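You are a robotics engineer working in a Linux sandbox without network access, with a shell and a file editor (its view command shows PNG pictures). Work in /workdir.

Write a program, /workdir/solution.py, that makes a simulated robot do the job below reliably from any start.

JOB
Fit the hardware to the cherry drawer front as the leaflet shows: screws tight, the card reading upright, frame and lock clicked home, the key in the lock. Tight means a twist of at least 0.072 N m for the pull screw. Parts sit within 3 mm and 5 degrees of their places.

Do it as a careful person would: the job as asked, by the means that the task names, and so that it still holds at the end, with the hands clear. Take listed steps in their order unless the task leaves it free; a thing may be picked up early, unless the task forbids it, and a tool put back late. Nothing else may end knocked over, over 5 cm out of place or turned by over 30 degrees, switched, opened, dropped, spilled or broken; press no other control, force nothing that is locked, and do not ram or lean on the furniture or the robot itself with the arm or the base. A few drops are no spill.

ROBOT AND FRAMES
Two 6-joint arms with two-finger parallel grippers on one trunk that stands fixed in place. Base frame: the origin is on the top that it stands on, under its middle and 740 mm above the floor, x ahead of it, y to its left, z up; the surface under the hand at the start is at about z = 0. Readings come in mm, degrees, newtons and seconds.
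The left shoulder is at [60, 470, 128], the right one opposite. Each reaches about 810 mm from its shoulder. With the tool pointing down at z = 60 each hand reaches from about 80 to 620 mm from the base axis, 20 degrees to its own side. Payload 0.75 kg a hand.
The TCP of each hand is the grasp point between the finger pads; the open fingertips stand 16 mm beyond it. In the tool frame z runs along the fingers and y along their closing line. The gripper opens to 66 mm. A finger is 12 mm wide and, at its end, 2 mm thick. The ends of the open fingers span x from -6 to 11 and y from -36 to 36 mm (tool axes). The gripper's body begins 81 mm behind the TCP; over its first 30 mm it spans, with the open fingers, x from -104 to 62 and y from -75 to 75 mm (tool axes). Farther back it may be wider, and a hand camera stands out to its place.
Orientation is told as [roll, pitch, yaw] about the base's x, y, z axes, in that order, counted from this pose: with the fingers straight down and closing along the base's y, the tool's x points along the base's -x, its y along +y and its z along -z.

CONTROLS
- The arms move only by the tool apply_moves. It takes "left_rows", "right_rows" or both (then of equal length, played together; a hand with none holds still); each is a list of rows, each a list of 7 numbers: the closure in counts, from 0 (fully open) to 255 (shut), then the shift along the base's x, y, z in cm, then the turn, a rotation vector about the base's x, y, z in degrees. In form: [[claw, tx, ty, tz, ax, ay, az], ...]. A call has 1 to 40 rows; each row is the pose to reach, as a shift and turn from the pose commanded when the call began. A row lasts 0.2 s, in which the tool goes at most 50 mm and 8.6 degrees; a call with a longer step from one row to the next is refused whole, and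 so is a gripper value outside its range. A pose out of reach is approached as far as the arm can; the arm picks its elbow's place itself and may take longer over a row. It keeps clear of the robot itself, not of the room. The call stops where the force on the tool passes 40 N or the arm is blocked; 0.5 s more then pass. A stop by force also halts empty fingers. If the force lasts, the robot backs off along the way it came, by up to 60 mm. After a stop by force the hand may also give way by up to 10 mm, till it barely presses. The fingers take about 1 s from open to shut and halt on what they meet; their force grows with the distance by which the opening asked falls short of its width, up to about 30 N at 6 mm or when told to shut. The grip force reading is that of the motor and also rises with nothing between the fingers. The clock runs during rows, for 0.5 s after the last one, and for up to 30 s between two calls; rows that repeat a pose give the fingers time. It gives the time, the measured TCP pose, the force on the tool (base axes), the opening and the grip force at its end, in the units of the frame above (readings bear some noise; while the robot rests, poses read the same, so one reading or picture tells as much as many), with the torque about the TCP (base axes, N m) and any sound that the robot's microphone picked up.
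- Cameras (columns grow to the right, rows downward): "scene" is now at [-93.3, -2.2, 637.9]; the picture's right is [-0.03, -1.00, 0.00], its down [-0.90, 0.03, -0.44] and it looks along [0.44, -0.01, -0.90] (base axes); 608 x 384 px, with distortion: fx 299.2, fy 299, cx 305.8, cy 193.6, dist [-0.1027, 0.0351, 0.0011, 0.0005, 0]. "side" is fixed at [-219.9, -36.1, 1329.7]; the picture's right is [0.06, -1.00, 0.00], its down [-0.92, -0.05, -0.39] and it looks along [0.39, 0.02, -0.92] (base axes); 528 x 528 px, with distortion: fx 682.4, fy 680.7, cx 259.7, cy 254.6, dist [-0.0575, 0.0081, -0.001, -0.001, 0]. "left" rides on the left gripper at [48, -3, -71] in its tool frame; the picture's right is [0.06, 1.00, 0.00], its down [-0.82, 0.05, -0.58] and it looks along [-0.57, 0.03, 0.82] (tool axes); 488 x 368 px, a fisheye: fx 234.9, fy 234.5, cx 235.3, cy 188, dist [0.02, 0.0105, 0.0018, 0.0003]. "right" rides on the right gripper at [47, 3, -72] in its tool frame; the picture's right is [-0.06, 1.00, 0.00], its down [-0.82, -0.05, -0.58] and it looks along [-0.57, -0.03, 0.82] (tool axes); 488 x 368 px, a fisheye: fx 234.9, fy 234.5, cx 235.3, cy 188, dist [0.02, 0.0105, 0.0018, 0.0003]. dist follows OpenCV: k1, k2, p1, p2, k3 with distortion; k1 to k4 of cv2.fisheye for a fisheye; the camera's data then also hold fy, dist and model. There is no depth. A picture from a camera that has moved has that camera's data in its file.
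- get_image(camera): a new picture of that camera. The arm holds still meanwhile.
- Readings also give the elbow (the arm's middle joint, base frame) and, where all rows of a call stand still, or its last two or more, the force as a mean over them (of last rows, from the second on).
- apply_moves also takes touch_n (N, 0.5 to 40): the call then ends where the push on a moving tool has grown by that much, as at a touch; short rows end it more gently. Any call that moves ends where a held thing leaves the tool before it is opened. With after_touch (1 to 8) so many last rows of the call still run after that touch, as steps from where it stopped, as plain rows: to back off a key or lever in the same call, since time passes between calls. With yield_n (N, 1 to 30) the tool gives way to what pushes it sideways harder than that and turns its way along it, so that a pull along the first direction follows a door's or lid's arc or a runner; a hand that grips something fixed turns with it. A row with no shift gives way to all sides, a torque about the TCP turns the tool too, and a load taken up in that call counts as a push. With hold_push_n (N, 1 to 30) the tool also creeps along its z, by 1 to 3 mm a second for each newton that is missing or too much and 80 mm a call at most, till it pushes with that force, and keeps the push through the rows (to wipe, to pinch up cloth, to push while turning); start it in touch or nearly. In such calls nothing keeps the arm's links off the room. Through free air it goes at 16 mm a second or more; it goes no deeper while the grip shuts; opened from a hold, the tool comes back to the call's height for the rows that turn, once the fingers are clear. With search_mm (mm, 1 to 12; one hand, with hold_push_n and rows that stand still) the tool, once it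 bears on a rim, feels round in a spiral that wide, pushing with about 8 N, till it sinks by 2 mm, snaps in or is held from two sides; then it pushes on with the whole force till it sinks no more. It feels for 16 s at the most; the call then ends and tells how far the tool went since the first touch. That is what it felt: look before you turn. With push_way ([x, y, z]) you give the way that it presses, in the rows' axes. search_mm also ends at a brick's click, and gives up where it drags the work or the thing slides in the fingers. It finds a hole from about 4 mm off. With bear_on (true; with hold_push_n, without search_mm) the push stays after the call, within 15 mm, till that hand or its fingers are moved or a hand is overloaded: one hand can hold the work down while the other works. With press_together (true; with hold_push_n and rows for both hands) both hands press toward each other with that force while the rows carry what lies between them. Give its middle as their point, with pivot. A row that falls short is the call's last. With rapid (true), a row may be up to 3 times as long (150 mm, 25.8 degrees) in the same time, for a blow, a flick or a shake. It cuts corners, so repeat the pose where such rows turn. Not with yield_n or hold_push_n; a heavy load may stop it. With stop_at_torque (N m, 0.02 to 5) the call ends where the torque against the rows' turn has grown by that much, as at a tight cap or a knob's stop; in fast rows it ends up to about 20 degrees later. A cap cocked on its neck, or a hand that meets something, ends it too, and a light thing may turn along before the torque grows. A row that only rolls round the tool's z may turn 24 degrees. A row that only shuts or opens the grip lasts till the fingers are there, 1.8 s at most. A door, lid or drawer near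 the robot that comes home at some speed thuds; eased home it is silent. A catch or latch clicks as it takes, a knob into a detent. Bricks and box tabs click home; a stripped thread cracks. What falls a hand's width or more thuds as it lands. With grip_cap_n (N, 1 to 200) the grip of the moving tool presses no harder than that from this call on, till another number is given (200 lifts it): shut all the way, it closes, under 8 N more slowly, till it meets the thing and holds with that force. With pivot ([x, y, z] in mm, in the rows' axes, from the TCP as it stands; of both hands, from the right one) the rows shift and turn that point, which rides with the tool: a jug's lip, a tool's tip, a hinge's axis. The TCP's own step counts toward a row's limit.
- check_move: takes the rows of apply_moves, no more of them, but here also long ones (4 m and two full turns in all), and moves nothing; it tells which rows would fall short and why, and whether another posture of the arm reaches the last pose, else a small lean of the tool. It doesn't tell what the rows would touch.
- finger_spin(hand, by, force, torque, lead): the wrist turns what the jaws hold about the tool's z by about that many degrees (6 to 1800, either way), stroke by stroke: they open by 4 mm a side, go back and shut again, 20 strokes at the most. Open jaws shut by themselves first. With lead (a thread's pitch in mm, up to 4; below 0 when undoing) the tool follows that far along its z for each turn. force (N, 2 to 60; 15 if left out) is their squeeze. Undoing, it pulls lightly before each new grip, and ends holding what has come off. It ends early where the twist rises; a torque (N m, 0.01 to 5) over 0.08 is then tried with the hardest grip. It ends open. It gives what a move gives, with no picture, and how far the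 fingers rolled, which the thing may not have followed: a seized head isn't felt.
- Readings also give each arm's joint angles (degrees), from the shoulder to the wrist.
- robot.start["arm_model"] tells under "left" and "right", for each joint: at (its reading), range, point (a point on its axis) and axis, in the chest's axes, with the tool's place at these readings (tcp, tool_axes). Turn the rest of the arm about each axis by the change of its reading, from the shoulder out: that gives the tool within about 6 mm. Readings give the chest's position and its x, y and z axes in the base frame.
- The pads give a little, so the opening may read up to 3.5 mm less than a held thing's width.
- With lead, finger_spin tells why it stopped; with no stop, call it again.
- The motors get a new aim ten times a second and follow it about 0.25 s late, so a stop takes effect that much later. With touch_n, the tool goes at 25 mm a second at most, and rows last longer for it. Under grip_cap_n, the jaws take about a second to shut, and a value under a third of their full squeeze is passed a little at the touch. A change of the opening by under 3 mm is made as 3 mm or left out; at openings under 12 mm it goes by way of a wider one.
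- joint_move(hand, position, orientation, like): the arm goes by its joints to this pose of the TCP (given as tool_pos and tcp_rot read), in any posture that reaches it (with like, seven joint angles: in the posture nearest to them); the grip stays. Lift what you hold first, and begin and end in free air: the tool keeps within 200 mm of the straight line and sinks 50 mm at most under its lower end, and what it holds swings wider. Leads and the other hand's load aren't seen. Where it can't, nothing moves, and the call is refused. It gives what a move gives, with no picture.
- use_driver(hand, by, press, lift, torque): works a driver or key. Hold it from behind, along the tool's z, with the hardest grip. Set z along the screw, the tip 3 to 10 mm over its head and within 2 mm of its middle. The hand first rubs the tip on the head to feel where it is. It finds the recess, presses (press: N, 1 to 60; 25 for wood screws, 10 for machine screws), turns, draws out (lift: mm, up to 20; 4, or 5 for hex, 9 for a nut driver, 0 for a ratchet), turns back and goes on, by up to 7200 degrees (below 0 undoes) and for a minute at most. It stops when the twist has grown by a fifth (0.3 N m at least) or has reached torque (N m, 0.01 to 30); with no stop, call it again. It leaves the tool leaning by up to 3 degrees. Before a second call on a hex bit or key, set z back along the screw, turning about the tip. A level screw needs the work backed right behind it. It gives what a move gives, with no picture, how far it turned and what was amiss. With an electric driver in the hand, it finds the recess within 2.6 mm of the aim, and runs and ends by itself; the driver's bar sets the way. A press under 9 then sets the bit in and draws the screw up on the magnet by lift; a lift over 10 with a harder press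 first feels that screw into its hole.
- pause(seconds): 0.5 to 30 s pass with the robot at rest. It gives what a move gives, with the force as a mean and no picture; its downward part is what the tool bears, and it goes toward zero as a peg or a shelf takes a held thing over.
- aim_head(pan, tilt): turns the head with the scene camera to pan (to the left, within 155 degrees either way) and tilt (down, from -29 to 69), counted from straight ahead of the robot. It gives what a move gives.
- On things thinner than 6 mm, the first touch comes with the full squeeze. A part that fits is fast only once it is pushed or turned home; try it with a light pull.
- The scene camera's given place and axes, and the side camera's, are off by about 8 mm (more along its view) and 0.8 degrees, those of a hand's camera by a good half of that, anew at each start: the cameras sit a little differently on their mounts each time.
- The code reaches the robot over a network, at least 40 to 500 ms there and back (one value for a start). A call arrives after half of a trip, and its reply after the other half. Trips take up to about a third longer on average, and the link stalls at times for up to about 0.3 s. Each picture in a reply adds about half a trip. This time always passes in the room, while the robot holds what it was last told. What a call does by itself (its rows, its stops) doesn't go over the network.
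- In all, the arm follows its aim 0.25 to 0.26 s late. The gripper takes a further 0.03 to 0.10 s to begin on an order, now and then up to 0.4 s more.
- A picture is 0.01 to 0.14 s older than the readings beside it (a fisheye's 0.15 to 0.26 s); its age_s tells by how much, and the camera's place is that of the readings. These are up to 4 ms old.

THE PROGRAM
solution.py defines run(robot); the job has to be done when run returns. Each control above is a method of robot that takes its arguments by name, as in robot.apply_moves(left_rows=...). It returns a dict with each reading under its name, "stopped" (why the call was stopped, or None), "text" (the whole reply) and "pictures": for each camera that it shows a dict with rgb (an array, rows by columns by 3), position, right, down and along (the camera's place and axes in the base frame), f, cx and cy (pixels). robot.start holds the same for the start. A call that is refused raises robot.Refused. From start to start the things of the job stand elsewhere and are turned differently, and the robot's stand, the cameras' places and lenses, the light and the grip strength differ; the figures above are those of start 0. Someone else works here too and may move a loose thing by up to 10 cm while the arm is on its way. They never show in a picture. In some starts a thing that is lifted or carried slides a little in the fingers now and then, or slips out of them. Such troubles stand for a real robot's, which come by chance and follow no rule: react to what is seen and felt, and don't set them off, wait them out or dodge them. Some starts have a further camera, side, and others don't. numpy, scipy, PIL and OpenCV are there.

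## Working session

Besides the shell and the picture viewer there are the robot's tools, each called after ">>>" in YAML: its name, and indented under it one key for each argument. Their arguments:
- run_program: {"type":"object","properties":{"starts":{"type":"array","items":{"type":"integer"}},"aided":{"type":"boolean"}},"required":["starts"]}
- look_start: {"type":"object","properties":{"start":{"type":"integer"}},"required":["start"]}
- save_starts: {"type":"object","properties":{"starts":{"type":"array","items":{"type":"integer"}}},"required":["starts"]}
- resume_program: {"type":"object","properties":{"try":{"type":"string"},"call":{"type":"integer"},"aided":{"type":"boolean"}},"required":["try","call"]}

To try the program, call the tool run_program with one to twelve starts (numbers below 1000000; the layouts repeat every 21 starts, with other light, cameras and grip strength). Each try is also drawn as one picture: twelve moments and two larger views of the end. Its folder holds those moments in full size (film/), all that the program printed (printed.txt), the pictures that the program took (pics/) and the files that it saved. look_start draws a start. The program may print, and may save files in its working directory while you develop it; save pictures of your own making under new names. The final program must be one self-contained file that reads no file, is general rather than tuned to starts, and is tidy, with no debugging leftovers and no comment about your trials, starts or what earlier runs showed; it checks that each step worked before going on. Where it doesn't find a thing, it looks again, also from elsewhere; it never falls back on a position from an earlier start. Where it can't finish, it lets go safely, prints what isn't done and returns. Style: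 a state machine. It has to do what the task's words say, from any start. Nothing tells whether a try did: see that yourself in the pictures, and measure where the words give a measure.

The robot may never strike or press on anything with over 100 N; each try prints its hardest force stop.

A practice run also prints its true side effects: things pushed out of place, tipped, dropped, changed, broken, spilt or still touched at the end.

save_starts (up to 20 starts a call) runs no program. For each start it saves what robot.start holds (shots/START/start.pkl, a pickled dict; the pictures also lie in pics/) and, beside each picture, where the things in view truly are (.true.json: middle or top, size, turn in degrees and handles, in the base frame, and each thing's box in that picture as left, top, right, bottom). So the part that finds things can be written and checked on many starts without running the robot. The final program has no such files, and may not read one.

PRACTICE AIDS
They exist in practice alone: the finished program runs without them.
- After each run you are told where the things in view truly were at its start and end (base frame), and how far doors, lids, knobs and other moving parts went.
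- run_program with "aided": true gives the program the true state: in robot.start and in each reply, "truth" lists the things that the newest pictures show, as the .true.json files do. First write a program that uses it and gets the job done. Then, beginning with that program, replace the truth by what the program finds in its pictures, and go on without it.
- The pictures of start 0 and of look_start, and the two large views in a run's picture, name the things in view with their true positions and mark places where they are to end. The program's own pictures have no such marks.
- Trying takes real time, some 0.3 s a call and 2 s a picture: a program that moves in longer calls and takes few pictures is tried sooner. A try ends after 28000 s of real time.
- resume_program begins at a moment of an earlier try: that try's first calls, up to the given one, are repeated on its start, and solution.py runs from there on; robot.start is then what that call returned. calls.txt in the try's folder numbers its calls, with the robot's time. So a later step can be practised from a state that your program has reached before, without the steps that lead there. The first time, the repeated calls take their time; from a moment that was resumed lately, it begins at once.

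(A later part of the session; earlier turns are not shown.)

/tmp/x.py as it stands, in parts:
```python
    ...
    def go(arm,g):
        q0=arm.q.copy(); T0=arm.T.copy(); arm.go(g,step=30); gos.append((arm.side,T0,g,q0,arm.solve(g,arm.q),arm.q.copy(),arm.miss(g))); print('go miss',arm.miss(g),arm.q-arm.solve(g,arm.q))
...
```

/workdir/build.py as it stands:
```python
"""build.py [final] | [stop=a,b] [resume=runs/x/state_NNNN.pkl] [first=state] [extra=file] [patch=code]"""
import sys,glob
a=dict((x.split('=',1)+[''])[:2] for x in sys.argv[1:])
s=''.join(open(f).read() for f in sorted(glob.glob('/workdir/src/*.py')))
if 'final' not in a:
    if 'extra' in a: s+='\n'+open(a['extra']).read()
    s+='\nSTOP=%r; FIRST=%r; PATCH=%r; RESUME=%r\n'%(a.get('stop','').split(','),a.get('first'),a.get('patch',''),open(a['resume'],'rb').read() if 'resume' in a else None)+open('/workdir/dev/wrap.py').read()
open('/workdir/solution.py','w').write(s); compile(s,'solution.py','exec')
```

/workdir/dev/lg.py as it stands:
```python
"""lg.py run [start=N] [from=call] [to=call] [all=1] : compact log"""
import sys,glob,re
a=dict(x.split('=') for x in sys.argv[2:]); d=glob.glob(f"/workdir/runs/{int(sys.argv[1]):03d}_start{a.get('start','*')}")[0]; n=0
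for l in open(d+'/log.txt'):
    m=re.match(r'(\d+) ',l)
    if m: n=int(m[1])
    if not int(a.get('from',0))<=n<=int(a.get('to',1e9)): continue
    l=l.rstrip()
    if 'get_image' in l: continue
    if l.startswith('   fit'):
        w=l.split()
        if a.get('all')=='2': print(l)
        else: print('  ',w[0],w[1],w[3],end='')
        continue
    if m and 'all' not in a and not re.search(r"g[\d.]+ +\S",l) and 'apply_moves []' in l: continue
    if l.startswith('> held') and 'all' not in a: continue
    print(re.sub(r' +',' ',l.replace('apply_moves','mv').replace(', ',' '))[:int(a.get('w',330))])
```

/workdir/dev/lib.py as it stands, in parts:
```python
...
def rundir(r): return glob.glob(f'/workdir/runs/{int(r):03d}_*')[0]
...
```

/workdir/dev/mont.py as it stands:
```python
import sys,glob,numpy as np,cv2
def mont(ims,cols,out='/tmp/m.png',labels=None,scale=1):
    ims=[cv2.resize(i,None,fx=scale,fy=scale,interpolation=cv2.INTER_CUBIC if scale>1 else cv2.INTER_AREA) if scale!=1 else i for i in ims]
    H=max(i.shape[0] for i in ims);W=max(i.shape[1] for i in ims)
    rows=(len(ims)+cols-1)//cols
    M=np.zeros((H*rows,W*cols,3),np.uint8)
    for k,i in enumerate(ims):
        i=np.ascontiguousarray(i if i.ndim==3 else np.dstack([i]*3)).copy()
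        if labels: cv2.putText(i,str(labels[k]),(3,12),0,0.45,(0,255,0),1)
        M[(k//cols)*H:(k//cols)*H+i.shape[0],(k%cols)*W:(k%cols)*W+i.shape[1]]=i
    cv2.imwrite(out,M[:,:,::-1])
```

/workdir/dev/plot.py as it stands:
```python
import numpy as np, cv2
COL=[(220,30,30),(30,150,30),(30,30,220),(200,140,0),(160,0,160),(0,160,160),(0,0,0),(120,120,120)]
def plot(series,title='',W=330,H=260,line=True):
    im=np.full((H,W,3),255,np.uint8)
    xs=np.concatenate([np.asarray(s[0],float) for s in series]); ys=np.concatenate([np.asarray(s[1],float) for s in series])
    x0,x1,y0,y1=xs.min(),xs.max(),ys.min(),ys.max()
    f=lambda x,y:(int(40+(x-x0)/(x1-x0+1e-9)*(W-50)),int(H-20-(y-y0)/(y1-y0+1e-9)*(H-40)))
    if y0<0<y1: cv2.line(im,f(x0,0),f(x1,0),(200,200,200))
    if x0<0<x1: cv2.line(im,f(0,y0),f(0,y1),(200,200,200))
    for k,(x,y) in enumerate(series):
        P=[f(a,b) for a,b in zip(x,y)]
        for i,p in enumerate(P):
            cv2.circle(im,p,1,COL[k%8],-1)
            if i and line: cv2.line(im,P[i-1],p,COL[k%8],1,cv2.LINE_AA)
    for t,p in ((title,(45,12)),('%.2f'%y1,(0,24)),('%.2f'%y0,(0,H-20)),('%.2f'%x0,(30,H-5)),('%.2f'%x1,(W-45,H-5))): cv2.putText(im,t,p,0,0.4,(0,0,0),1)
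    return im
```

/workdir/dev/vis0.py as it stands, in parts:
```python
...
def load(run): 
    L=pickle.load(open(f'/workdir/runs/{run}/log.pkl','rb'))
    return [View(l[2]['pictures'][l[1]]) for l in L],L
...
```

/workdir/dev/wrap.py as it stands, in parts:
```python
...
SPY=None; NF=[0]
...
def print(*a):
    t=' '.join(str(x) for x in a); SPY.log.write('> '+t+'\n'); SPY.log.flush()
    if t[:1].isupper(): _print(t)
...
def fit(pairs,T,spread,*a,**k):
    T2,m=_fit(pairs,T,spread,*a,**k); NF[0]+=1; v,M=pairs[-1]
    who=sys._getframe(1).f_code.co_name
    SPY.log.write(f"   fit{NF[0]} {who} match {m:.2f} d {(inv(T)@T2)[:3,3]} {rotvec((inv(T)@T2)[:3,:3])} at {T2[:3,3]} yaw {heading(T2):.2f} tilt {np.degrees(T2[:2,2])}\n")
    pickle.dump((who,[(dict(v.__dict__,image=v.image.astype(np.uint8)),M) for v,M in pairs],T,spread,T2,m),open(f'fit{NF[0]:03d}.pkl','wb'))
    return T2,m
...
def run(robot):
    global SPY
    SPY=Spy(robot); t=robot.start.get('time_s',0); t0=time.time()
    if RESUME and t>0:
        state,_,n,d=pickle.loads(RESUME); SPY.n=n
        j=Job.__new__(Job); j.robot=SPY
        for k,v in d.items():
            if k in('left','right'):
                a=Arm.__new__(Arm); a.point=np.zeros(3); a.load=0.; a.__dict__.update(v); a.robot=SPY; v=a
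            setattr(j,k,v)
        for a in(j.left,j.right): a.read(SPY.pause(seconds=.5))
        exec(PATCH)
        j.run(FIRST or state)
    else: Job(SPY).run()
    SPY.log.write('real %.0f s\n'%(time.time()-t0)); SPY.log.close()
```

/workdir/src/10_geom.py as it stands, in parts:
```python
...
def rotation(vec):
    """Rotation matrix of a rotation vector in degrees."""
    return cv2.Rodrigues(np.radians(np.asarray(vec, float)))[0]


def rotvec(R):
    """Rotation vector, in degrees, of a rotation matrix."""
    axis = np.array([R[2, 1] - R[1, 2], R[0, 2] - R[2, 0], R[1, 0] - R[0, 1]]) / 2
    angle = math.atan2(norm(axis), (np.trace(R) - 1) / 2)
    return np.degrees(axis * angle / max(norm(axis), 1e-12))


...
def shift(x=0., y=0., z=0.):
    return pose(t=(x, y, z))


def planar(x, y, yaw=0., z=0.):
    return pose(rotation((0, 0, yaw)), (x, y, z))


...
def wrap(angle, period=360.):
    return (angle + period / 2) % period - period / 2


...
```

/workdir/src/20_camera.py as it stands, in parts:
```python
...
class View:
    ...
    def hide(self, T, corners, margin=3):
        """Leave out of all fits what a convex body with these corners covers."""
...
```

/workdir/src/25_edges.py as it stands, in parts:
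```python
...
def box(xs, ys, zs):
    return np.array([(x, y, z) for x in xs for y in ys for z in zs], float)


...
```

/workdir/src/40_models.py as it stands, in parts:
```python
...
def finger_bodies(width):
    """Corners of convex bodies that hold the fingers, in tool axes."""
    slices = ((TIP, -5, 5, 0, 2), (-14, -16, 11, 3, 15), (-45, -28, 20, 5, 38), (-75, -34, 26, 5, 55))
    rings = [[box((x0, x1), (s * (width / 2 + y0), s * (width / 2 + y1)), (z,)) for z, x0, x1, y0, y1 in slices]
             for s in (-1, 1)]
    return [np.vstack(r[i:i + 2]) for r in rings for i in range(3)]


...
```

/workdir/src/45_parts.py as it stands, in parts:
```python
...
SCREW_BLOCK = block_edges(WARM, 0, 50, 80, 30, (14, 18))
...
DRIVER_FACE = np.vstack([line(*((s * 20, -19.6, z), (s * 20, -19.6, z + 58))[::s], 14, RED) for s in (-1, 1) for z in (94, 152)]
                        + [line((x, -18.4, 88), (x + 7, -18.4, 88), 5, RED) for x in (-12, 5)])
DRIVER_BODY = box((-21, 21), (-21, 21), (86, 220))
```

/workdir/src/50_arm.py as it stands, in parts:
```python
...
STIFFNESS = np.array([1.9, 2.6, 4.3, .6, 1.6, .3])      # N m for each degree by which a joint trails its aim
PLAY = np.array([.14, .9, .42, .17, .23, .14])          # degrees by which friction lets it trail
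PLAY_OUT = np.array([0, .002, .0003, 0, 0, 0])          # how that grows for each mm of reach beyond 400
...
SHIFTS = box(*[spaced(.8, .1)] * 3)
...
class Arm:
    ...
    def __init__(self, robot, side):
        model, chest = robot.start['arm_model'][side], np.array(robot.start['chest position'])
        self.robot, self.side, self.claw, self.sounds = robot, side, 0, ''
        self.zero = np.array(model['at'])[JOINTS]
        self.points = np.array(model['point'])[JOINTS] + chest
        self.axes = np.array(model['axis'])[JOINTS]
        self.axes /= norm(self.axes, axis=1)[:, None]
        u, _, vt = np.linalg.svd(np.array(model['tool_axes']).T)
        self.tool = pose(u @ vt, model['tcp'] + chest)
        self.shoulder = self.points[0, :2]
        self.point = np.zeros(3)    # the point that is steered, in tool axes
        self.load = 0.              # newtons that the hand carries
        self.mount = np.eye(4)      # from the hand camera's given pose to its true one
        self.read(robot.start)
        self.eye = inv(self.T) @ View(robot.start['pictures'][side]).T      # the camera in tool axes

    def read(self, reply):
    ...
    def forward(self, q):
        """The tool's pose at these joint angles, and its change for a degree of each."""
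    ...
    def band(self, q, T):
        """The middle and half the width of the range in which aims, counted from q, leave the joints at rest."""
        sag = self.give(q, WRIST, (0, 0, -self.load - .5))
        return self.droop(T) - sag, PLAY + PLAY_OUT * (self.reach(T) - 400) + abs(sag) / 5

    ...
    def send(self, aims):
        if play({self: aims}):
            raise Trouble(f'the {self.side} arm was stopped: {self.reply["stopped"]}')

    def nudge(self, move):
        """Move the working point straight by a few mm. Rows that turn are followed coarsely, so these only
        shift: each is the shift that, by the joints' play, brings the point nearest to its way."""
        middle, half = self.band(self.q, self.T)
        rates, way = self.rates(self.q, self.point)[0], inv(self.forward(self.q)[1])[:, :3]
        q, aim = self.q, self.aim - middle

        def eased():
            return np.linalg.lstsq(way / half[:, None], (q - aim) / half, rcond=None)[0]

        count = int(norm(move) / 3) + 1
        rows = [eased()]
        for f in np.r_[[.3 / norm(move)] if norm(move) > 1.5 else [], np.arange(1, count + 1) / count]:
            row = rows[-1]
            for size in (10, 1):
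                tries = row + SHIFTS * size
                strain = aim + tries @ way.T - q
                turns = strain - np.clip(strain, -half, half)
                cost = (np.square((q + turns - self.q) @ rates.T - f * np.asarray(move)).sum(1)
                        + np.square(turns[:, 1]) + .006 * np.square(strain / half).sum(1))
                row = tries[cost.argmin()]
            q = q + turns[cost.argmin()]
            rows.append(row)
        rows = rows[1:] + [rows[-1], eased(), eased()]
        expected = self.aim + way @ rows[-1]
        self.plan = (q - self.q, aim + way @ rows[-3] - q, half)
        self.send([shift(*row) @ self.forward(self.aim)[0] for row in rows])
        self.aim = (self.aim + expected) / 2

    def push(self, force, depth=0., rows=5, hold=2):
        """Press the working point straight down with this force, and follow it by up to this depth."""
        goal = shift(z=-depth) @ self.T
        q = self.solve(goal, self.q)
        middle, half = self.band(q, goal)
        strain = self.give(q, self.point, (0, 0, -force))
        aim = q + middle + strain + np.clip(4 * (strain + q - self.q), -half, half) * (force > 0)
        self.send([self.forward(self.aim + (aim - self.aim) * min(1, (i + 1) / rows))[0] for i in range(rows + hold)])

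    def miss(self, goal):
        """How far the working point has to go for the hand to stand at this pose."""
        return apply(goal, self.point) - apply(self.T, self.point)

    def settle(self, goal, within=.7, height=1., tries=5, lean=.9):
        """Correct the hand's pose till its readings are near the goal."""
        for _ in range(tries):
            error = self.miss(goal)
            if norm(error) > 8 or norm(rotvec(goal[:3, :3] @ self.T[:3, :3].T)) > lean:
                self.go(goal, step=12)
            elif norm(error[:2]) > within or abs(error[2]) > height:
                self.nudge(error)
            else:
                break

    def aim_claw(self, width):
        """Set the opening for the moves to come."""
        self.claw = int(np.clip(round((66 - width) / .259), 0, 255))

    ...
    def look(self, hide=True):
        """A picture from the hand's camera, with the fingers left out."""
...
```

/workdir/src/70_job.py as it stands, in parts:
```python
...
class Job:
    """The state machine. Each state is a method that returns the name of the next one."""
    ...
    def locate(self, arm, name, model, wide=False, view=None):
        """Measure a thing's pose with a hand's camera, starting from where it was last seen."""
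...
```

View /tmp/m.png

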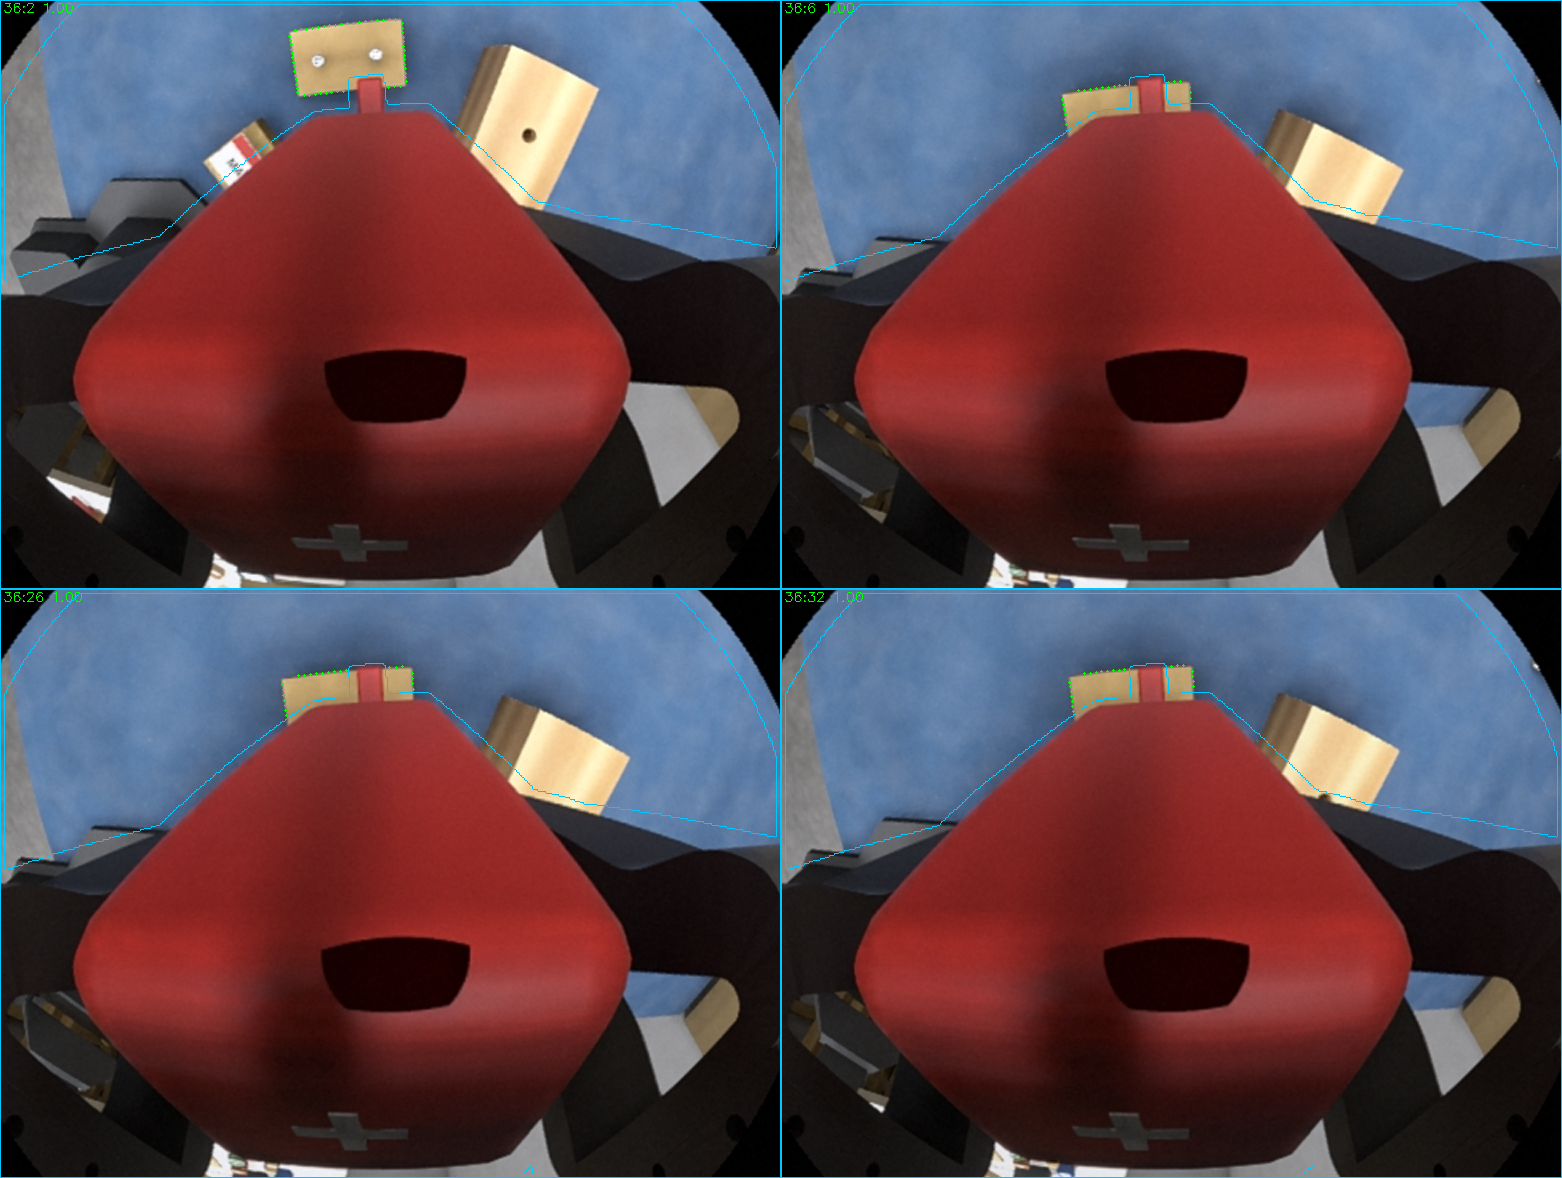

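```bash
cd /workdir; cat > /tmp/d.py <<'E'
def _tipview(self,name,model,wide=False):
    arm=self.right; v=arm.look(hide=False); D,m=fit([(v,DRIVER_FACE)],arm.T@self.grasped,(2,2,.3,1,1,2))
    self.held=inv(arm.T)@D; arm.point=self.held[:3,3]
    for b in finger_bodies(arm.width): v.hide(arm.T,b,4)
    v.hide(D,DRIVER_BODY,0); v.hide(D,box((-5,5),(-32,0),(96,108)),1)
    B=self.locate(arm,name,model,wide,v); o=inv(B)@D
    print('tip',arm.point,'off',o[:3,3],np.degrees(o[:2,2]))
    return B
def _over(self,T,p,yaw): return T@planar(p[0],p[1],yaw,p[2])@inv(self.held)
def tr(self):
    self.robot.get_image(camera='scene')
    print([(t['centre'],t.get('tilt'),t.get('yaw')) for t in SPY.last if t['name'] in('pull screw',)],[(t['pivot'],t['now']) for t in SPY.last if 'shaft' in t['name']])
Job.tipview=_tipview; Job.over=_over
E
cat /tmp/d.py - > /tmp/x.py <<'E'
def _peek2(self):
    arm=self.right; B=self.places['screws']; self.grasped=self.held; arm.load=3.5
    arm.go(self.over(B,(45,20,88),-90),step=30)
    B=self.tipview('screws',SCREW_BLOCK,True)
    arm.go(self.over(B,(0,20,53),-90),step=20)
    for i in range(7):
        B=self.tipview('screws',SCREW_BLOCK); g=self.over(B,(0,20,46),-90)
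        if norm(arm.miss(g)[:2])<.5 and abs(arm.miss(g)[2])<1.5: break
        arm.nudge(arm.miss(g))
    tr(self)
    for z in (41,39):
        arm.nudge(arm.miss(self.over(B,(0,20,z),-90))); B=self.tipview('screws',SCREW_BLOCK); tr(self)
    arm.push(5,1); B=self.tipview('screws',SCREW_BLOCK); tr(self)
    arm.push(0); B=self.tipview('screws',SCREW_BLOCK); tr(self)
    for z in (43,47,52,60):
        arm.nudge(arm.miss(self.over(B,(0,20,z),-90))); B=self.tipview('screws',SCREW_BLOCK); tr(self)
    return 'done'
Job.peek2=_peek2
E
python3 build.py resume=runs/034_start0/state_0108.pkl extra=/tmp/x.py
```

```text
(no output)
```

>>> resume_program:
  try: "034_start0"
  call: 126
  aided: true

```text
start 0: the program ran to its end; ended at 227 s after 44 calls; force stops 0; side effects: hw drivers power is still touched; picture: runs/041_start0/film.png
truly, at the start (base frame, mm): cherry drawer front middle [232.0, -15.0, 10.0], turned -83.0 degrees; pull backplate middle [387.0, 289.0, 26.0], turned -88.0 degrees; drawer pull middle [503.0, 293.0, 31.0], turned -88.0 degrees; label card middle [183.0, -358.0, 31.0], turned -52.0 degrees; lock ring middle [328.0, 288.0, 26.0], turned -88.0 degrees; drawer key middle [331.0, 228.0, 25.0], turned -88.0 degrees; pull screw middle [234.0, -257.0, 32.0], turned -78.0 degrees; pull screw middle [273.0, -249.0, 32.0], turned -78.0 degrees; card frame middle [448.0, 291.0, 16.0], turned -88.0 degrees; drawer lock middle [326.0, 348.0, 16.0], turned -88.0 degrees; hardware board middle [413.0, 290.0, 14.0], turned -88.0 degrees; electric cross screwdriver middle [382.0, -285.0, 159.0], turned -99.0 degrees; way bar (green end pushed in: it drives in; red: o middle [377.0, -284.0, 108.0], slid to 5.0 (shut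 -5.0, open 5.0); electric cross screwdriver shaft middle [383.0, -285.0, 55.0], turned to -0.0 degrees (shut 0.0, open 360.0); screw block middle [253.0, -253.0, 15.0], turned -78.0 degrees; cross screwdriver middle [370.0, -367.0, 101.0], turned -99.0 degrees
truly, at the end (base frame, mm): cherry drawer front middle [253.0, 3.0, 10.0], turned -5.0 degrees; pull backplate middle [251.0, -31.0, 21.0], turned -5.0 degrees; drawer pull middle [250.0, -31.0, 37.0], turned -5.0 degrees; label card middle [183.0, -358.0, 31.0], turned -52.0 degrees; lock ring middle [328.0, 288.0, 26.0], turned -88.0 degrees; drawer key middle [330.0, 228.0, 25.0], turned -88.0 degrees; pull screw middle [274.0, -249.0, 32.0], turned 160.0 degrees; card frame middle [448.0, 291.0, 16.0], turned -88.0 degrees; drawer lock middle [326.0, 348.0, 16.0], turned -88.0 degrees; electric cross screwdriver middle [269.0, -245.0, 215.0], turned -168.0 degrees; way bar (green end pushed in: it drives in; red: o middle [269.0, -241.0, 164.0], slid to 5.0 (shut -5.0, open 5.0); electric cross screwdriver shaft middle [271.0, -246.0, 111.0], turned to -576.0 degrees (shut 0.0, open 360.0); cross screwdriver middle [370.0, -367.0, 101.0], turned -99.0 degrees; screw block middle [253.0, -253.0, 15.0], turned -79.0 degrees; tool block middle [376.0, -327.0, 35.0], turned -99.0 degrees; card rest middle [183.0, -358.0, 15.0], turned -52.0 degrees
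truly, parts that move: way bar (green end pushed in: it drives in; red: o slides from -5 (shut) to 5 (open) mm: 5 at the start, 5 to 5 on the way, 5 at the end; electric cross screwdriver shaft turns from 0 (shut) to 360 (open) degrees: -0 at the start, -576 to 0.2 on the way, -576 at the end
```

```bash
cd /workdir; python3 dev/lg.py 41 all=1 w=200 | sed 's/ *fit[0-9]* [_a-z]* [0-9.]*//g'
```

```text
109 190.9 pause [('seconds' 0.5)]
110 192.0 pause [('seconds' 0.5)]
=== peek2 after call 110 t=192.0
111 196.2 mv [] r [279.2 -290.0 250.3] [-0.8 1.0 -80.0] F[6.1 6.0 0.7] w41.7 g30.3
> tip [ -2.72 1.31 163.6 ] off [37.33 19.73 85.45] [0.69 0.22]
113 198.3 mv [] r [270.5 -251.0 218.4] [-0.6 0.5 -78.4] F[3.2 2.0 0.8] w41.7 g29.9
> tip [ -2.87 0.97 163.65] off [-1.78 19.17 53.87] [0.08 0.08]
115 200.5 mv [] r [271.5 -251.0 212.1] [-0.3 0.6 -78.4] F[-5.1 -5.3 -6.5] w41.7 g30.3
> tip [ -2.77 1.59 163.62] off [-2.11 21.23 47.57] [ 0.27 -0.38]
117 202.2 mv [] r [271.0 -251.4 212.1] [-0.5 0.5 -78.4] F[-3.4 -1.1 -4.1] w41.7 g29.9
> tip [ -2.85 1.1 163.64] off [-1.39 19.77 47.69] [ 0.12 -0.02]
119 203.9 mv [] r [271.3 -251.5 211.3] [-0.5 0.5 -78.4] F[-0.6 -1.9 -2.3] w41.7 g30.5
> tip [ -2.67 1.56 163.6 ] off [-1.57 20.22 46.99] [ 0.19 -0.2 ]
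121 205.6 mv [] r [271.1 -251.7 210.9] [-0.6 0.5 -78.4] F[0.8 0.5 -0.5] w41.7 g30.6
> tip [ -2.73 1.51 163.62] off [-1.23 19.71 46.79] [ 0.13 -0.12]
123 207.1 mv [] r [270.7 -251.7 210.7] [-0.6 0.5 -78.4] F[1.1 -0.7 -1.6] w41.7 g29.6
> tip [ -2.72 1.49 163.61] off [-1.33 19.73 46.6 ] [ 0.13 -0.13]
125 208.6 mv [] r [270.6 -251.8 210.5] [-0.6 0.5 -78.4] F[-1.3 -0.7 -2.7] w41.7 g30.1
> tip [ -2.67 1.43 163.62] off [-1.24 19.57 46.44] [ 0.12 -0.09]
127 210.2 mv [] r [271.1 -251.2 209.7] [-0.7 0.4 -78.4] F[0.7 0.3 -2.1] w41.7 g29.4
> [([273.0 -249.0 32.0] 0 -78.0)] [([272.0 -247.0 47.0] 0.2)]
129 212.1 mv [] r [271.1 -251.2 205.6] [-0.6 0.5 -78.4] F[1.5 2.4 -2.6] w41.7 g30.1
> tip [ -2.71 1.46 163.62] off [-1.72 20.05 41.45] [ 0.11 -0.11]
> [([273.0 -249.0 32.0] 0 -78.0)] [([273.0 -247.0 43.0] 0.2)]
132 213.9 mv [] r [271.2 -251.2 204.4] [-0.5 0.5 -78.4] F[3.3 4.7 4.4] w41.7 g30.4
> tip [ -2.74 1.57 163.62] off [-1.79 20.4 39.86] [ 0.13 -0.2 ]
> [([273.0 -249.0 32.0] 4 -79.0)] [([273.0 -247.0 42.0] -14.9)]
135 216.3 mv [] r [271.5 -251.3 202.2] [-0.3 0.4 -78.4] F[1.7 -1.5 10.3] w41.7 g29.8
> tip [ -2.77 1.49 163.63] off [-1.87 21.01 38.31] [-0.05 -0.35]
> [([273.0 -248.0 32.0] 7 154.0)] [([274.0 -248.0 40.0] -226.1)]
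138 218.5 mv [] r [272.0 -249.2 204.4] [0.0 0.5 -78.2] F[-2.1 -2.7 -9.3] w41.7 g29.5
> tip [ -4.84 0.92 163.65] off [-1.65 22.2 39.98] [-0.67 -0.51]
> [([274.0 -249.0 32.0] 7 160.0)] [([275.0 -247.0 42.0] -576.0)]
141 220.5 mv [] r [270.9 -249.9 207.0] [-0.2 0.4 -78.2] F[5.8 5.4 -5.2] w41.7 g30.4
> tip [ -4.82 1.05 163.65] off [-0.87 20.76 42.59] [-0.79 -0.39]
> [([274.0 -249.0 32.0] 7 160.0)] [([274.0 -248.0 45.0] -576.0)]
144 222.5 mv [] r [271.0 -249.4 211.5] [-0.1 0.5 -78.2] F[3.5 2.7 -6.1] w41.7 g29.4
> tip [ -4.82 0.99 163.65] off [-1.75 21.46 47.26] [-0.7 -0.47]
> [([274.0 -249.0 32.0] 7 160.0)] [([274.0 -247.0 49.0] -576.0)]
147 224.6 mv [] r [270.2 -250.2 214.9] [-0.2 0.4 -78.2] F[2.6 1.7 -10.1] w41.7 g30.1
> tip [ -4.82 0.93 163.65] off [-0.82 20.06 50.66] [-0.81 -0.29]
> [([274.0 -249.0 32.0] 7 160.0)] [([273.0 -248.0 53.0] -576.0)]
150 227.0 mv [] r [269.8 -249.2 223.7] [-0.2 0.4 -78.2] F[1.9 1.7 -9.1] w41.7 g29.5
> tip [ -4.79 1.04 163.65] off [-1.69 19.73 58.74] [-0.78 -0.36]
> [([274.0 -249.0 32.0] 7 160.0)] [([272.0 -247.0 62.0] -576.0)]
real 81 s
```

```bash
cd /workdir/dev; cat > id13.py <<'E'
from lib import *
from plot import plot
rec,gos=pickle.load(open(rundir(sys.argv[1])+'/ident.pkl','rb')); ims=[]
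for side in('right','left'):
    R=[r for r in rec if r[0]==side]; P=np.array([r[3][0] for r in R]); G=np.array([r[4] for r in R])
    for j in(0,1,2,4):
        m=abs(P[:,j])<.9; ims.append(plot([(P[m,j],G[m,j]),(np.linspace(-.5,.5,30),np.linspace(-.5,.5,30))],side+' j%d got vs plan'%j,W=400,H=400,line=False))
mont(ims,4)
E
python3 id13.py 40
```

```text
(no output)
```

View /tmp/m.png

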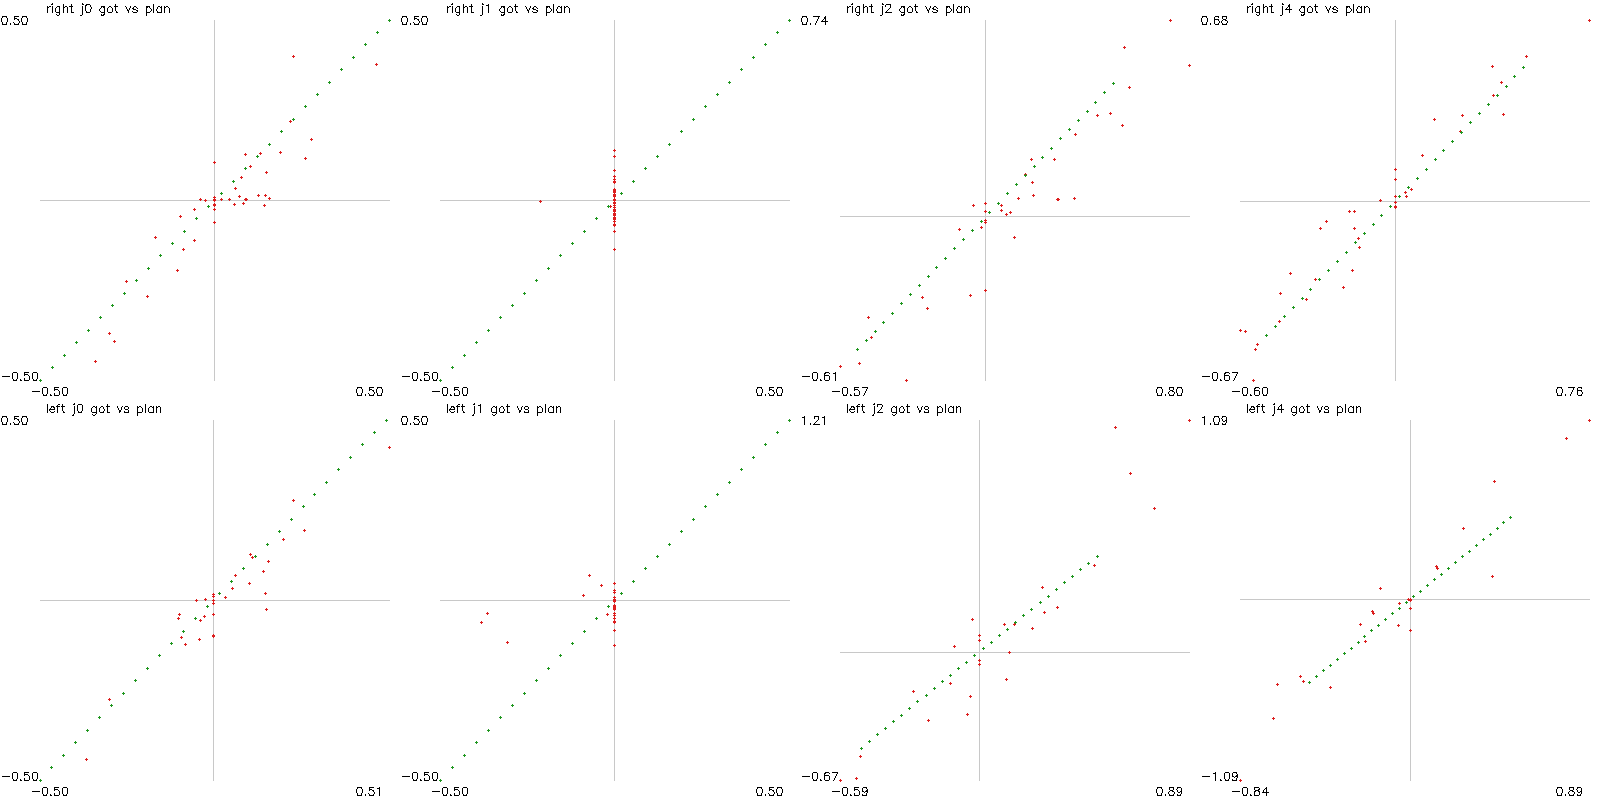

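```bash
cd /workdir; python3 - <<'E'
s=open('src/50_arm.py').read()
a=s.index("    def nudge(self, move):"); b=s.index("    def push(self")
s=s[:a]+'''    def nudge(self, move, free=False):
        """Move the working point straight by a few mm. Rows that turn are followed coarsely, so these only
        shift: each is the shift that, by the joints' play, brings the point nearest to its way.
        In free air, the play is learnt from the outcome."""
        middle, half = self.band(self.q, self.T)
        low, high = self.trim + [-half, half]
        rates, way = self.rates(self.q, self.point)[0], inv(self.forward(self.q)[1])[:, :3]
        start, aim, turned = self.q, self.aim - middle - self.q, np.zeros(6)

        def eased():
            return np.linalg.lstsq(way / half[:, None], (turned - aim) / half, rcond=None)[0]

        count = int(norm(move) / 3) + 1
        rows = [eased()]
        for f in np.r_[[.3 / norm(move)] if norm(move) > 1.5 else [], np.arange(1, count + 1) / count]:
            row = rows[-1]
            for size in (10, 1):
                tries = row + SHIFTS * size
                strain = aim + tries @ way.T - turned
                turns = strain - np.clip(strain, low, high)
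                cost = (np.square((turned + turns) @ rates.T - f * np.asarray(move)).sum(1)
                        + 4 * np.square(turns[:, 1]) + .006 * np.square(strain / half).sum(1))
                row = tries[cost.argmin()]
            turned = turned + turns[cost.argmin()]
            rows.append(row)
        rows = rows[1:] + [rows[-1]] * 2 + [eased()] * 2
        expected = self.aim + way @ rows[-1]
        self.send([shift(*row) @ self.forward(self.aim)[0] for row in rows])
        self.aim = (self.aim + expected) / 2
        self.plan = (turned, self.trim.copy())
        if free:
            short = np.clip(turned - (self.q - start), -.2, .2)
            self.trim = np.clip(self.trim + .35 * short * [turned < -.03, turned > .03], -half * .7, half * .7)

'''+s[b:]
s=s.replace("""        self.load = 0. ""","""        self.trim = np.zeros((2, 6))        # what has been learnt about each joint's play, either way
        self.load = 0. """)
s=s.replace("PLAY = np.array([.14, .9,","PLAY = np.array([.17, .95,")
a=s.index("    def settle(self"); b=s.index("    def aim_claw")
s=s[:a]+'''    def correct(self, goal, within, height):
        """Nudge away those parts of the miss (outward, sideways, up) that are too large. True if there were any."""
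        x, y = self.T[:2, 3] - self.shoulder
        axes = rotation((0, 0, math.degrees(math.atan2(y, x))))
        error = self.miss(goal) @ axes
        error *= abs(error) > (within, within, height)
        if error.any():
            self.nudge(axes @ error, free=True)
        return error.any()

    def settle(self, goal, within=.6, height=1., tries=5, lean=.9):
        """Correct the hand's pose till its readings are near the goal."""
        for _ in range(tries):
            if norm(self.miss(goal)) > 9 or norm(rotvec(goal[:3, :3] @ self.T[:3, :3].T)) > lean:
                self.go(goal, step=12)
            elif not self.correct(goal, within, height):
                break

'''+s[b:]
open('src/50_arm.py','w').write(s)
s=open('dev/wrap.py').read()
s=s.replace("a.load=0.; a.__dict__","a.load=0.; a.trim=np.zeros((2,6)); a.__dict__")
open('dev/wrap.py','w').write(s)
E
cd dev; python3 mock.py | tail -5; cd ..
cat /tmp/d.py - > /tmp/x.py <<'E'
def _peek2(self):
    arm=self.right; B=self.places['screws']; self.grasped=self.held; arm.load=3.5
    arm.go(self.over(B,(45,20,88),-90),step=30)
    B=self.tipview('screws',SCREW_BLOCK,True)
    for y in (20,-20):
        arm.go(self.over(B,(0,y,53),-90),step=20)
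        for i in range(9):
            B=self.tipview('screws',SCREW_BLOCK)
            if not arm.correct(self.over(B,(0,y,45.5),-90),.35,1.2): break
        tr(self); print(arm.trim)
        for z in (41,39):
            arm.nudge(arm.miss(self.over(B,(0,y,z),-90))); B=self.tipview('screws',SCREW_BLOCK); tr(self)
        for i in range(2):
            arm.nudge((0,0,-2.5)); B=self.tipview('screws',SCREW_BLOCK); tr(self)
        for z in (43,47,52,60):
            arm.nudge(arm.miss(self.over(B,(0,y,z),-90))); B=self.tipview('screws',SCREW_BLOCK); tr(self)
        if any(t['name']=='pull screw' and t['centre'][2]>40 for t in SPY.last): break
    return 'done'
Job.peek2=_peek2
E
python3 build.py resume=runs/034_start0/state_0108.pkl extra=/tmp/x.py
```

```text
[ 2.05 -1.    0.53] [-0.02  0.13  0.07] 6 0.007
[0 0 8] [0.2 0.3 0.3] 8 0.01
[ 0  0 -8] [-0.1 -0.1  0. ] 8 0.01
[0 0 0] [0. 0. 0.] 5 0.005
[ 0.   -0.04 -0.02 -1.97 -2.14  2.04  0.03]
```

>>> resume_program:
  try: "034_start0"
  call: 126
  aided: true

```text
start 0: the program ran to its end; ended at 270 s after 92 calls; force stops 0; side effects: hw drivers power is still touched; picture: runs/042_start0/film.png
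truly, at the start (base frame, mm): cherry drawer front middle [232.0, -15.0, 10.0], turned -83.0 degrees; pull backplate middle [387.0, 289.0, 26.0], turned -88.0 degrees; drawer pull middle [503.0, 293.0, 31.0], turned -88.0 degrees; label card middle [183.0, -358.0, 31.0], turned -52.0 degrees; lock ring middle [328.0, 288.0, 26.0], turned -88.0 degrees; drawer key middle [331.0, 228.0, 25.0], turned -88.0 degrees; pull screw middle [234.0, -257.0, 32.0], turned -78.0 degrees; pull screw middle [273.0, -249.0, 32.0], turned -78.0 degrees; card frame middle [448.0, 291.0, 16.0], turned -88.0 degrees; drawer lock middle [326.0, 348.0, 16.0], turned -88.0 degrees; hardware board middle [413.0, 290.0, 14.0], turned -88.0 degrees; electric cross screwdriver middle [382.0, -285.0, 159.0], turned -99.0 degrees; way bar (green end pushed in: it drives in; red: o middle [377.0, -284.0, 108.0], slid to 5.0 (shut -5.0, open 5.0); electric cross screwdriver shaft middle [383.0, -285.0, 55.0], turned to -0.0 degrees (shut 0.0, open 360.0); screw block middle [253.0, -253.0, 15.0], turned -78.0 degrees; cross screwdriver middle [370.0, -367.0, 101.0], turned -99.0 degrees
truly, at the end (base frame, mm): cherry drawer front middle [253.0, 3.0, 10.0], turned -5.0 degrees; pull backplate middle [251.0, -31.0, 21.0], turned -5.0 degrees; drawer pull middle [250.0, -31.0, 37.0], turned -5.0 degrees; label card middle [183.0, -358.0, 31.0], turned -52.0 degrees; lock ring middle [328.0, 288.0, 26.0], turned -88.0 degrees; drawer key middle [330.0, 228.0, 25.0], turned -88.0 degrees; pull screw middle [273.0, -249.0, 32.0], turned -81.0 degrees; card frame middle [448.0, 291.0, 16.0], turned -88.0 degrees; drawer lock middle [326.0, 348.0, 16.0], turned -88.0 degrees; electric cross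 screwdriver middle [229.0, -250.0, 215.0], turned -168.0 degrees; way bar (green end pushed in: it drives in; red: o middle [230.0, -247.0, 164.0], slid to 5.0 (shut -5.0, open 5.0); electric cross screwdriver shaft middle [232.0, -253.0, 111.0], turned to -386.7 degrees (shut 0.0, open 360.0); cross screwdriver middle [370.0, -367.0, 101.0], turned -99.0 degrees; screw block middle [253.0, -252.0, 15.0], turned -79.0 degrees; card rest middle [183.0, -358.0, 15.0], turned -52.0 degrees; tool block middle [376.0, -327.0, 35.0], turned -99.0 degrees
truly, parts that move: way bar (green end pushed in: it drives in; red: o slides from -5 (shut) to 5 (open) mm: 5 at the start, 5 to 5 on the way, 5 at the end; electric cross screwdriver shaft turns from 0 (shut) to 360 (open) degrees: -0 at the start, -386.7 to 0.2 on the way, -386.7 at the end
```

```bash
cd /workdir; python3 dev/lg.py 42 all=1 w=200 | sed 's/ *fit[0-9]* [_a-z]* [0-9.]*//g; s/ w41.*//'
```

```text
109 190.9 pause [('seconds' 0.5)]
110 192.0 pause [('seconds' 0.5)]
=== peek2 after call 110 t=192.0
111 196.2 mv [] r [278.8 -290.2 250.1] [-0.9 1.0 -79.9] F[3.8 3.8 -0.7]
> tip [ -2.68 1.35 163.61] off [37.59 19.58 85.09] [0.63 0.48]
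113 198.4 mv [] r [269.7 -251.8 218.7] [-0.5 0.4 -78.3] F[3.6 2.5 1.0]
> tip [ -2.69 1.55 163.61] off [-0.92 19.42 54.3 ] [0.05 0.05]
115 200.7 mv [] r [270.5 -251.7 211.1] [-0.3 0.5 -78.4] F[1.6 0.3 -0.2]
> tip [ -2.73 1.57 163.61] off [-1.34 20.47 46.53] [ 0.19 -0.17]
117 202.4 mv [] r [270.0 -252.3 211.0] [-0.5 0.4 -78.4] F[-3.7 -3.7 -7.2]
> tip [ -2.85 1.03 163.64] off [-0.16 18.57 46.38] [-0.02 0.24]
119 204.2 mv [] r [271.0 -251.6 211.1] [-0.2 0.6 -78.4] F[-3.7 -3.8 -5.8]
> tip [ -2.74 1.6 163.61] off [-1.76 20.98 46.59] [ 0.19 -0.24]
121 206.1 mv [] r [269.9 -251.6 211.2] [-0.3 0.5 -78.3] F[0.7 -1.0 -2.0]
> tip [ -2.75 1.45 163.62] off [-1.72 19.74 46.78] [ 0.11 -0.06]
123 208.1 mv [] r [269.4 -252.1 210.1] [-0.5 0.4 -78.3] F[-0.2 1.3 -3.4]
> tip [ -2.68 1.54 163.61] off [-0.92 18.86 45.94] [0.04 0.04]
125 209.8 mv [] r [269.9 -251.8 210.2] [-0.4 0.5 -78.4] F[-2.7 -2.8 -6.6]
> tip [ -2.75 1.53 163.63] off [-1.17 19.58 46.04] [ 0.1 -0.07]
127 211.5 mv [] r [269.9 -251.8 210.2] [-0.4 0.5 -78.4] F[-0.6 -3.0 -1.3]
> tip [ -2.78 1.56 163.63] off [-1.2 19.75 45.84] [ 0.09 -0.09]
129 213.2 mv [] r [269.6 -252.2 210.2] [-0.5 0.4 -78.4] F[0.0 0.8 -0.4]
> tip [ -2.71 1.45 163.62] off [-0.61 18.83 45.76] [0.03 0.07]
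131 215.0 mv [] r [269.9 -251.8 210.5] [-0.4 0.4 -78.4] F[0.9 0.7 -1.8]
> [([273.0 -249.0 32.0] 0 -78.0)] [([272.0 -247.0 48.0] 0.2)]
> [[ 0.12 0. 0. 0. -0.04 -0. ]
 [ 0. 0. 0.06 0. -0.04 0. ]]
133 217.1 mv [] r [269.8 -251.2 206.8] [-0.2 0.6 -78.3] F[0.1 -1.2 -1.3]
> tip [ -2.76 1.53 163.63] off [-2.26 20.13 42.04] [ 0.19 -0.3 ]
> [([273.0 -249.0 32.0] 0 -78.0)] [([272.0 -246.0 45.0] 0.2)]
136 219.3 mv [] r [270.5 -250.7 204.7] [0.0 0.7 -78.3] F[-0.7 0.6 -2.2]
> tip [ -2.72 1.51 163.63] off [-3.23 21.32 40.23] [ 0.35 -0.45]
> [([273.0 -249.0 32.0] 4 -78.0)] [([273.0 -245.0 43.0] 0.2)]
139 221.4 mv [] r [270.4 -248.9 203.9] [0.3 0.9 -78.3] F[1.7 1.9 4.3]
> tip [ -2.75 1.48 163.63] off [-5.46 22.28 39.58] [ 0.54 -0.72]
> [([273.0 -248.0 32.0] 11 -79.0)] [([274.0 -242.0 42.0] 0.2)]
142 223.4 mv [] r [271.1 -246.5 201.0] [0.3 0.9 -78.3] F[-1.6 0.2 -1.2]
> tip [ -2.85 1.02 163.65] off [-7.48 22.72 36.65] [ 0.47 -0.53]
> [([273.0 -249.0 32.0] 0 -80.0)] [([274.0 -240.0 39.0] -16.7)]
145 226.1 mv [] r [270.9 -250.2 207.8] [-0.8 0.2 -78.4] F[-1.7 0.1 -6.1]
> tip [ -2.74 1.43 163.63] off [-2. 19.17 43.29] [-0.19 0.32]
> [([273.0 -249.0 32.0] 0 -80.0)] [([272.0 -247.0 46.0] -16.7)]
148 228.3 mv [] r [269.7 -248.9 211.6] [-0.7 0.2 -78.3] F[0.9 2.6 -4.3]
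> tip [ -2.72 1.43 163.63] off [-3.29 18.71 47.31] [-0.18 0.32]
> [([273.0 -249.0 32.0] 0 -80.0)] [([271.0 -245.0 50.0] -16.7)]
151 230.6 mv [] r [271.2 -249.9 217.6] [-0.8 0.2 -78.4] F[0.9 0.0 -6.2]
> tip [ -2.68 1.31 163.62] off [-2.22 19.73 52.71] [-0.17 0.36]
> [([273.0 -249.0 32.0] 0 -80.0)] [([272.0 -246.0 55.0] -16.7)]
154 233.0 mv [] r [270.9 -249.8 225.2] [-0.8 0.1 -78.4] F[-3.4 -3.6 -9.4]
> tip [ -2.71 1.36 163.63] off [-2.13 19.81 60.79] [-0.21 0.39]
> [([273.0 -249.0 32.0] 0 -80.0)] [([272.0 -246.0 63.0] -16.7)]
157 235.3 mv [] r [231.0 -257.4 215.2] [-0.7 0.1 -77.9] F[6.6 8.0 1.9]
> tip [ -2.72 1.31 163.64] off [ -2.86 -20.73 52. ] [-0.3 0.34]
159 237.6 mv [] r [231.7 -259.1 208.4] [-0.8 0.0 -77.9] F[-0.8 -0.5 -7.3]
> tip [ -2.73 1.34 163.64] off [ -0.56 -20.79 45.23] [-0.37 0.4 ]
161 239.3 mv [] r [231.9 -259.0 208.8] [-0.8 0.0 -77.9] F[-0.5 0.7 -4.7]
> tip [ -2.71 1.36 163.63] off [ -0.79 -20.42 45.62] [-0.32 0.35]
163 241.1 mv [] r [231.8 -258.9 209.0] [-0.7 0.0 -77.9] F[1.9 1.9 -3.7]
> tip [ -2.71 1.38 163.63] off [ -0.9 -20.15 45.66] [-0.3 0.35]
165 242.9 mv [] r [231.8 -258.9 209.0] [-0.7 0.1 -77.9] F[2.8 4.2 -1.6]
> tip [ -2.69 1.44 163.63] off [ -0.89 -20.1 46.01] [-0.28 0.32]
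167 244.6 mv [] r [231.7 -259.1 209.3] [-0.7 0.0 -78.0] F[0.6 0.1 -6.5]
> tip [ -2.7 1.31 163.63] off [ -0.68 -20.34 46.28] [-0.29 0.38]
169 246.3 mv [] r [231.8 -259.1 209.3] [-0.7 0.1 -77.9] F[0.1 -1.9 -5.9]
> tip [ -2.69 1.48 163.63] off [ -0.9 -19.87 46.42] [-0.24 0.28]
171 248.0 mv [] r [231.7 -259.1 209.7] [-0.7 0.1 -77.9] F[0.5 0.6 -7.6]
> tip [ -2.7 1.36 163.63] off [ -0.84 -20.11 46.79] [-0.26 0.34]
173 249.9 mv [] r [231.2 -258.8 208.7] [-0.7 0.1 -77.9] F[2.7 2.2 -3.9]
> tip [ -2.69 1.36 163.63] off [ -1.34 -20.82 45.87] [-0.29 0.35]
175 251.9 mv [] r [231.2 -258.6 209.0] [-0.6 0.1 -77.8] F[0.3 -2.1 -6.0]
> [([273.0 -249.0 32.0] 0 -80.0)] [([232.0 -255.0 47.0] -16.7)]
> [[ 0.1 -0.01 0. -0.01 -0.05 0.07]
 [ 0. 0. 0.07 0. -0.08 0. ]]
177 254.0 mv [] r [231.8 -258.4 204.9] [-0.4 0.3 -77.9] F[1.6 3.9 0.7]
> tip [ -2.67 1.25 163.63] off [ -2.25 -19.23 42.2 ] [0. 0.1]
> [([273.0 -249.0 32.0] 0 -80.0)] [([234.0 -254.0 43.0] -16.7)]
180 256.2 mv [] r [231.8 -258.8 203.1] [-0.3 0.3 -77.9] F[1.2 -1.4 -5.0]
> tip [ -2.66 1.3 163.63] off [ -1.95 -19.41 40.34] [ 0.02 -0.01]
> [([273.0 -249.0 32.0] 0 -80.0)] [([234.0 -254.0 41.0] -30.7)]
183 258.2 mv [] r [231.6 -258.5 202.4] [0.0 0.5 -77.9] F[1.3 0.7 -0.3]
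> tip [ -3.08 1.1 163.65] off [ -1.73 -19.08 39.59] [-0.01 -0.19]
> [([273.0 -249.0 32.0] 0 -81.0)] [([234.0 -254.0 40.0] -107.2)]
186 260.3 mv [] r [231.4 -257.7 202.1] [0.3 0.5 -77.7] F[1.0 -0.8 -1.0]
> tip [ -5.72 0.65 163.65] off [ 1.11 -18.16 39.33] [-1.03 -0.37]
> [([273.0 -249.0 32.0] 0 -81.0)] [([235.0 -256.0 40.0] -319.9)]
189 262.5 mv [] r [228.0 -255.3 204.2] [0.0 0.4 -77.8] F[-1.0 -2.3 -6.3]
> tip [ -6.08 0.59 163.64] off [ -1.86 -22.09 41.52] [-1.25 -0.1 ]
> [([273.0 -249.0 32.0] 0 -81.0)] [([231.0 -254.0 42.0] -386.7)]
192 264.9 mv [] r [230.2 -256.4 207.6] [-0.1 0.3 -77.9] F[0.4 1.3 -1.0]
> tip [ -6.08 0.59 163.65] off [ -0.27 -20.73 44.93] [-1.38 0.02]
> [([273.0 -249.0 32.0] 0 -81.0)] [([233.0 -256.0 46.0] -386.7)]
195 267.4 mv [] r [230.4 -255.0 215.4] [0.0 0.4 -77.8] F[-1.8 -1.6 -2.3]
> tip [ -6.03 0.52 163.64] off [ -2.11 -19.66 52.48] [-1.23 -0.05]
> [([273.0 -249.0 32.0] 0 -81.0)] [([234.0 -254.0 53.0] -386.7)]
198 269.8 mv [] r [230.5 -254.8 224.2] [-0.1 0.3 -77.8] F[0.4 -2.0 -4.1]
> tip [ -6.03 0.52 163.65] off [ -2.35 -19.77 61.3 ] [-1.32 0.04]
> [([273.0 -249.0 32.0] 0 -81.0)] [([233.0 -254.0 62.0] -386.7)]
real 161 s
```

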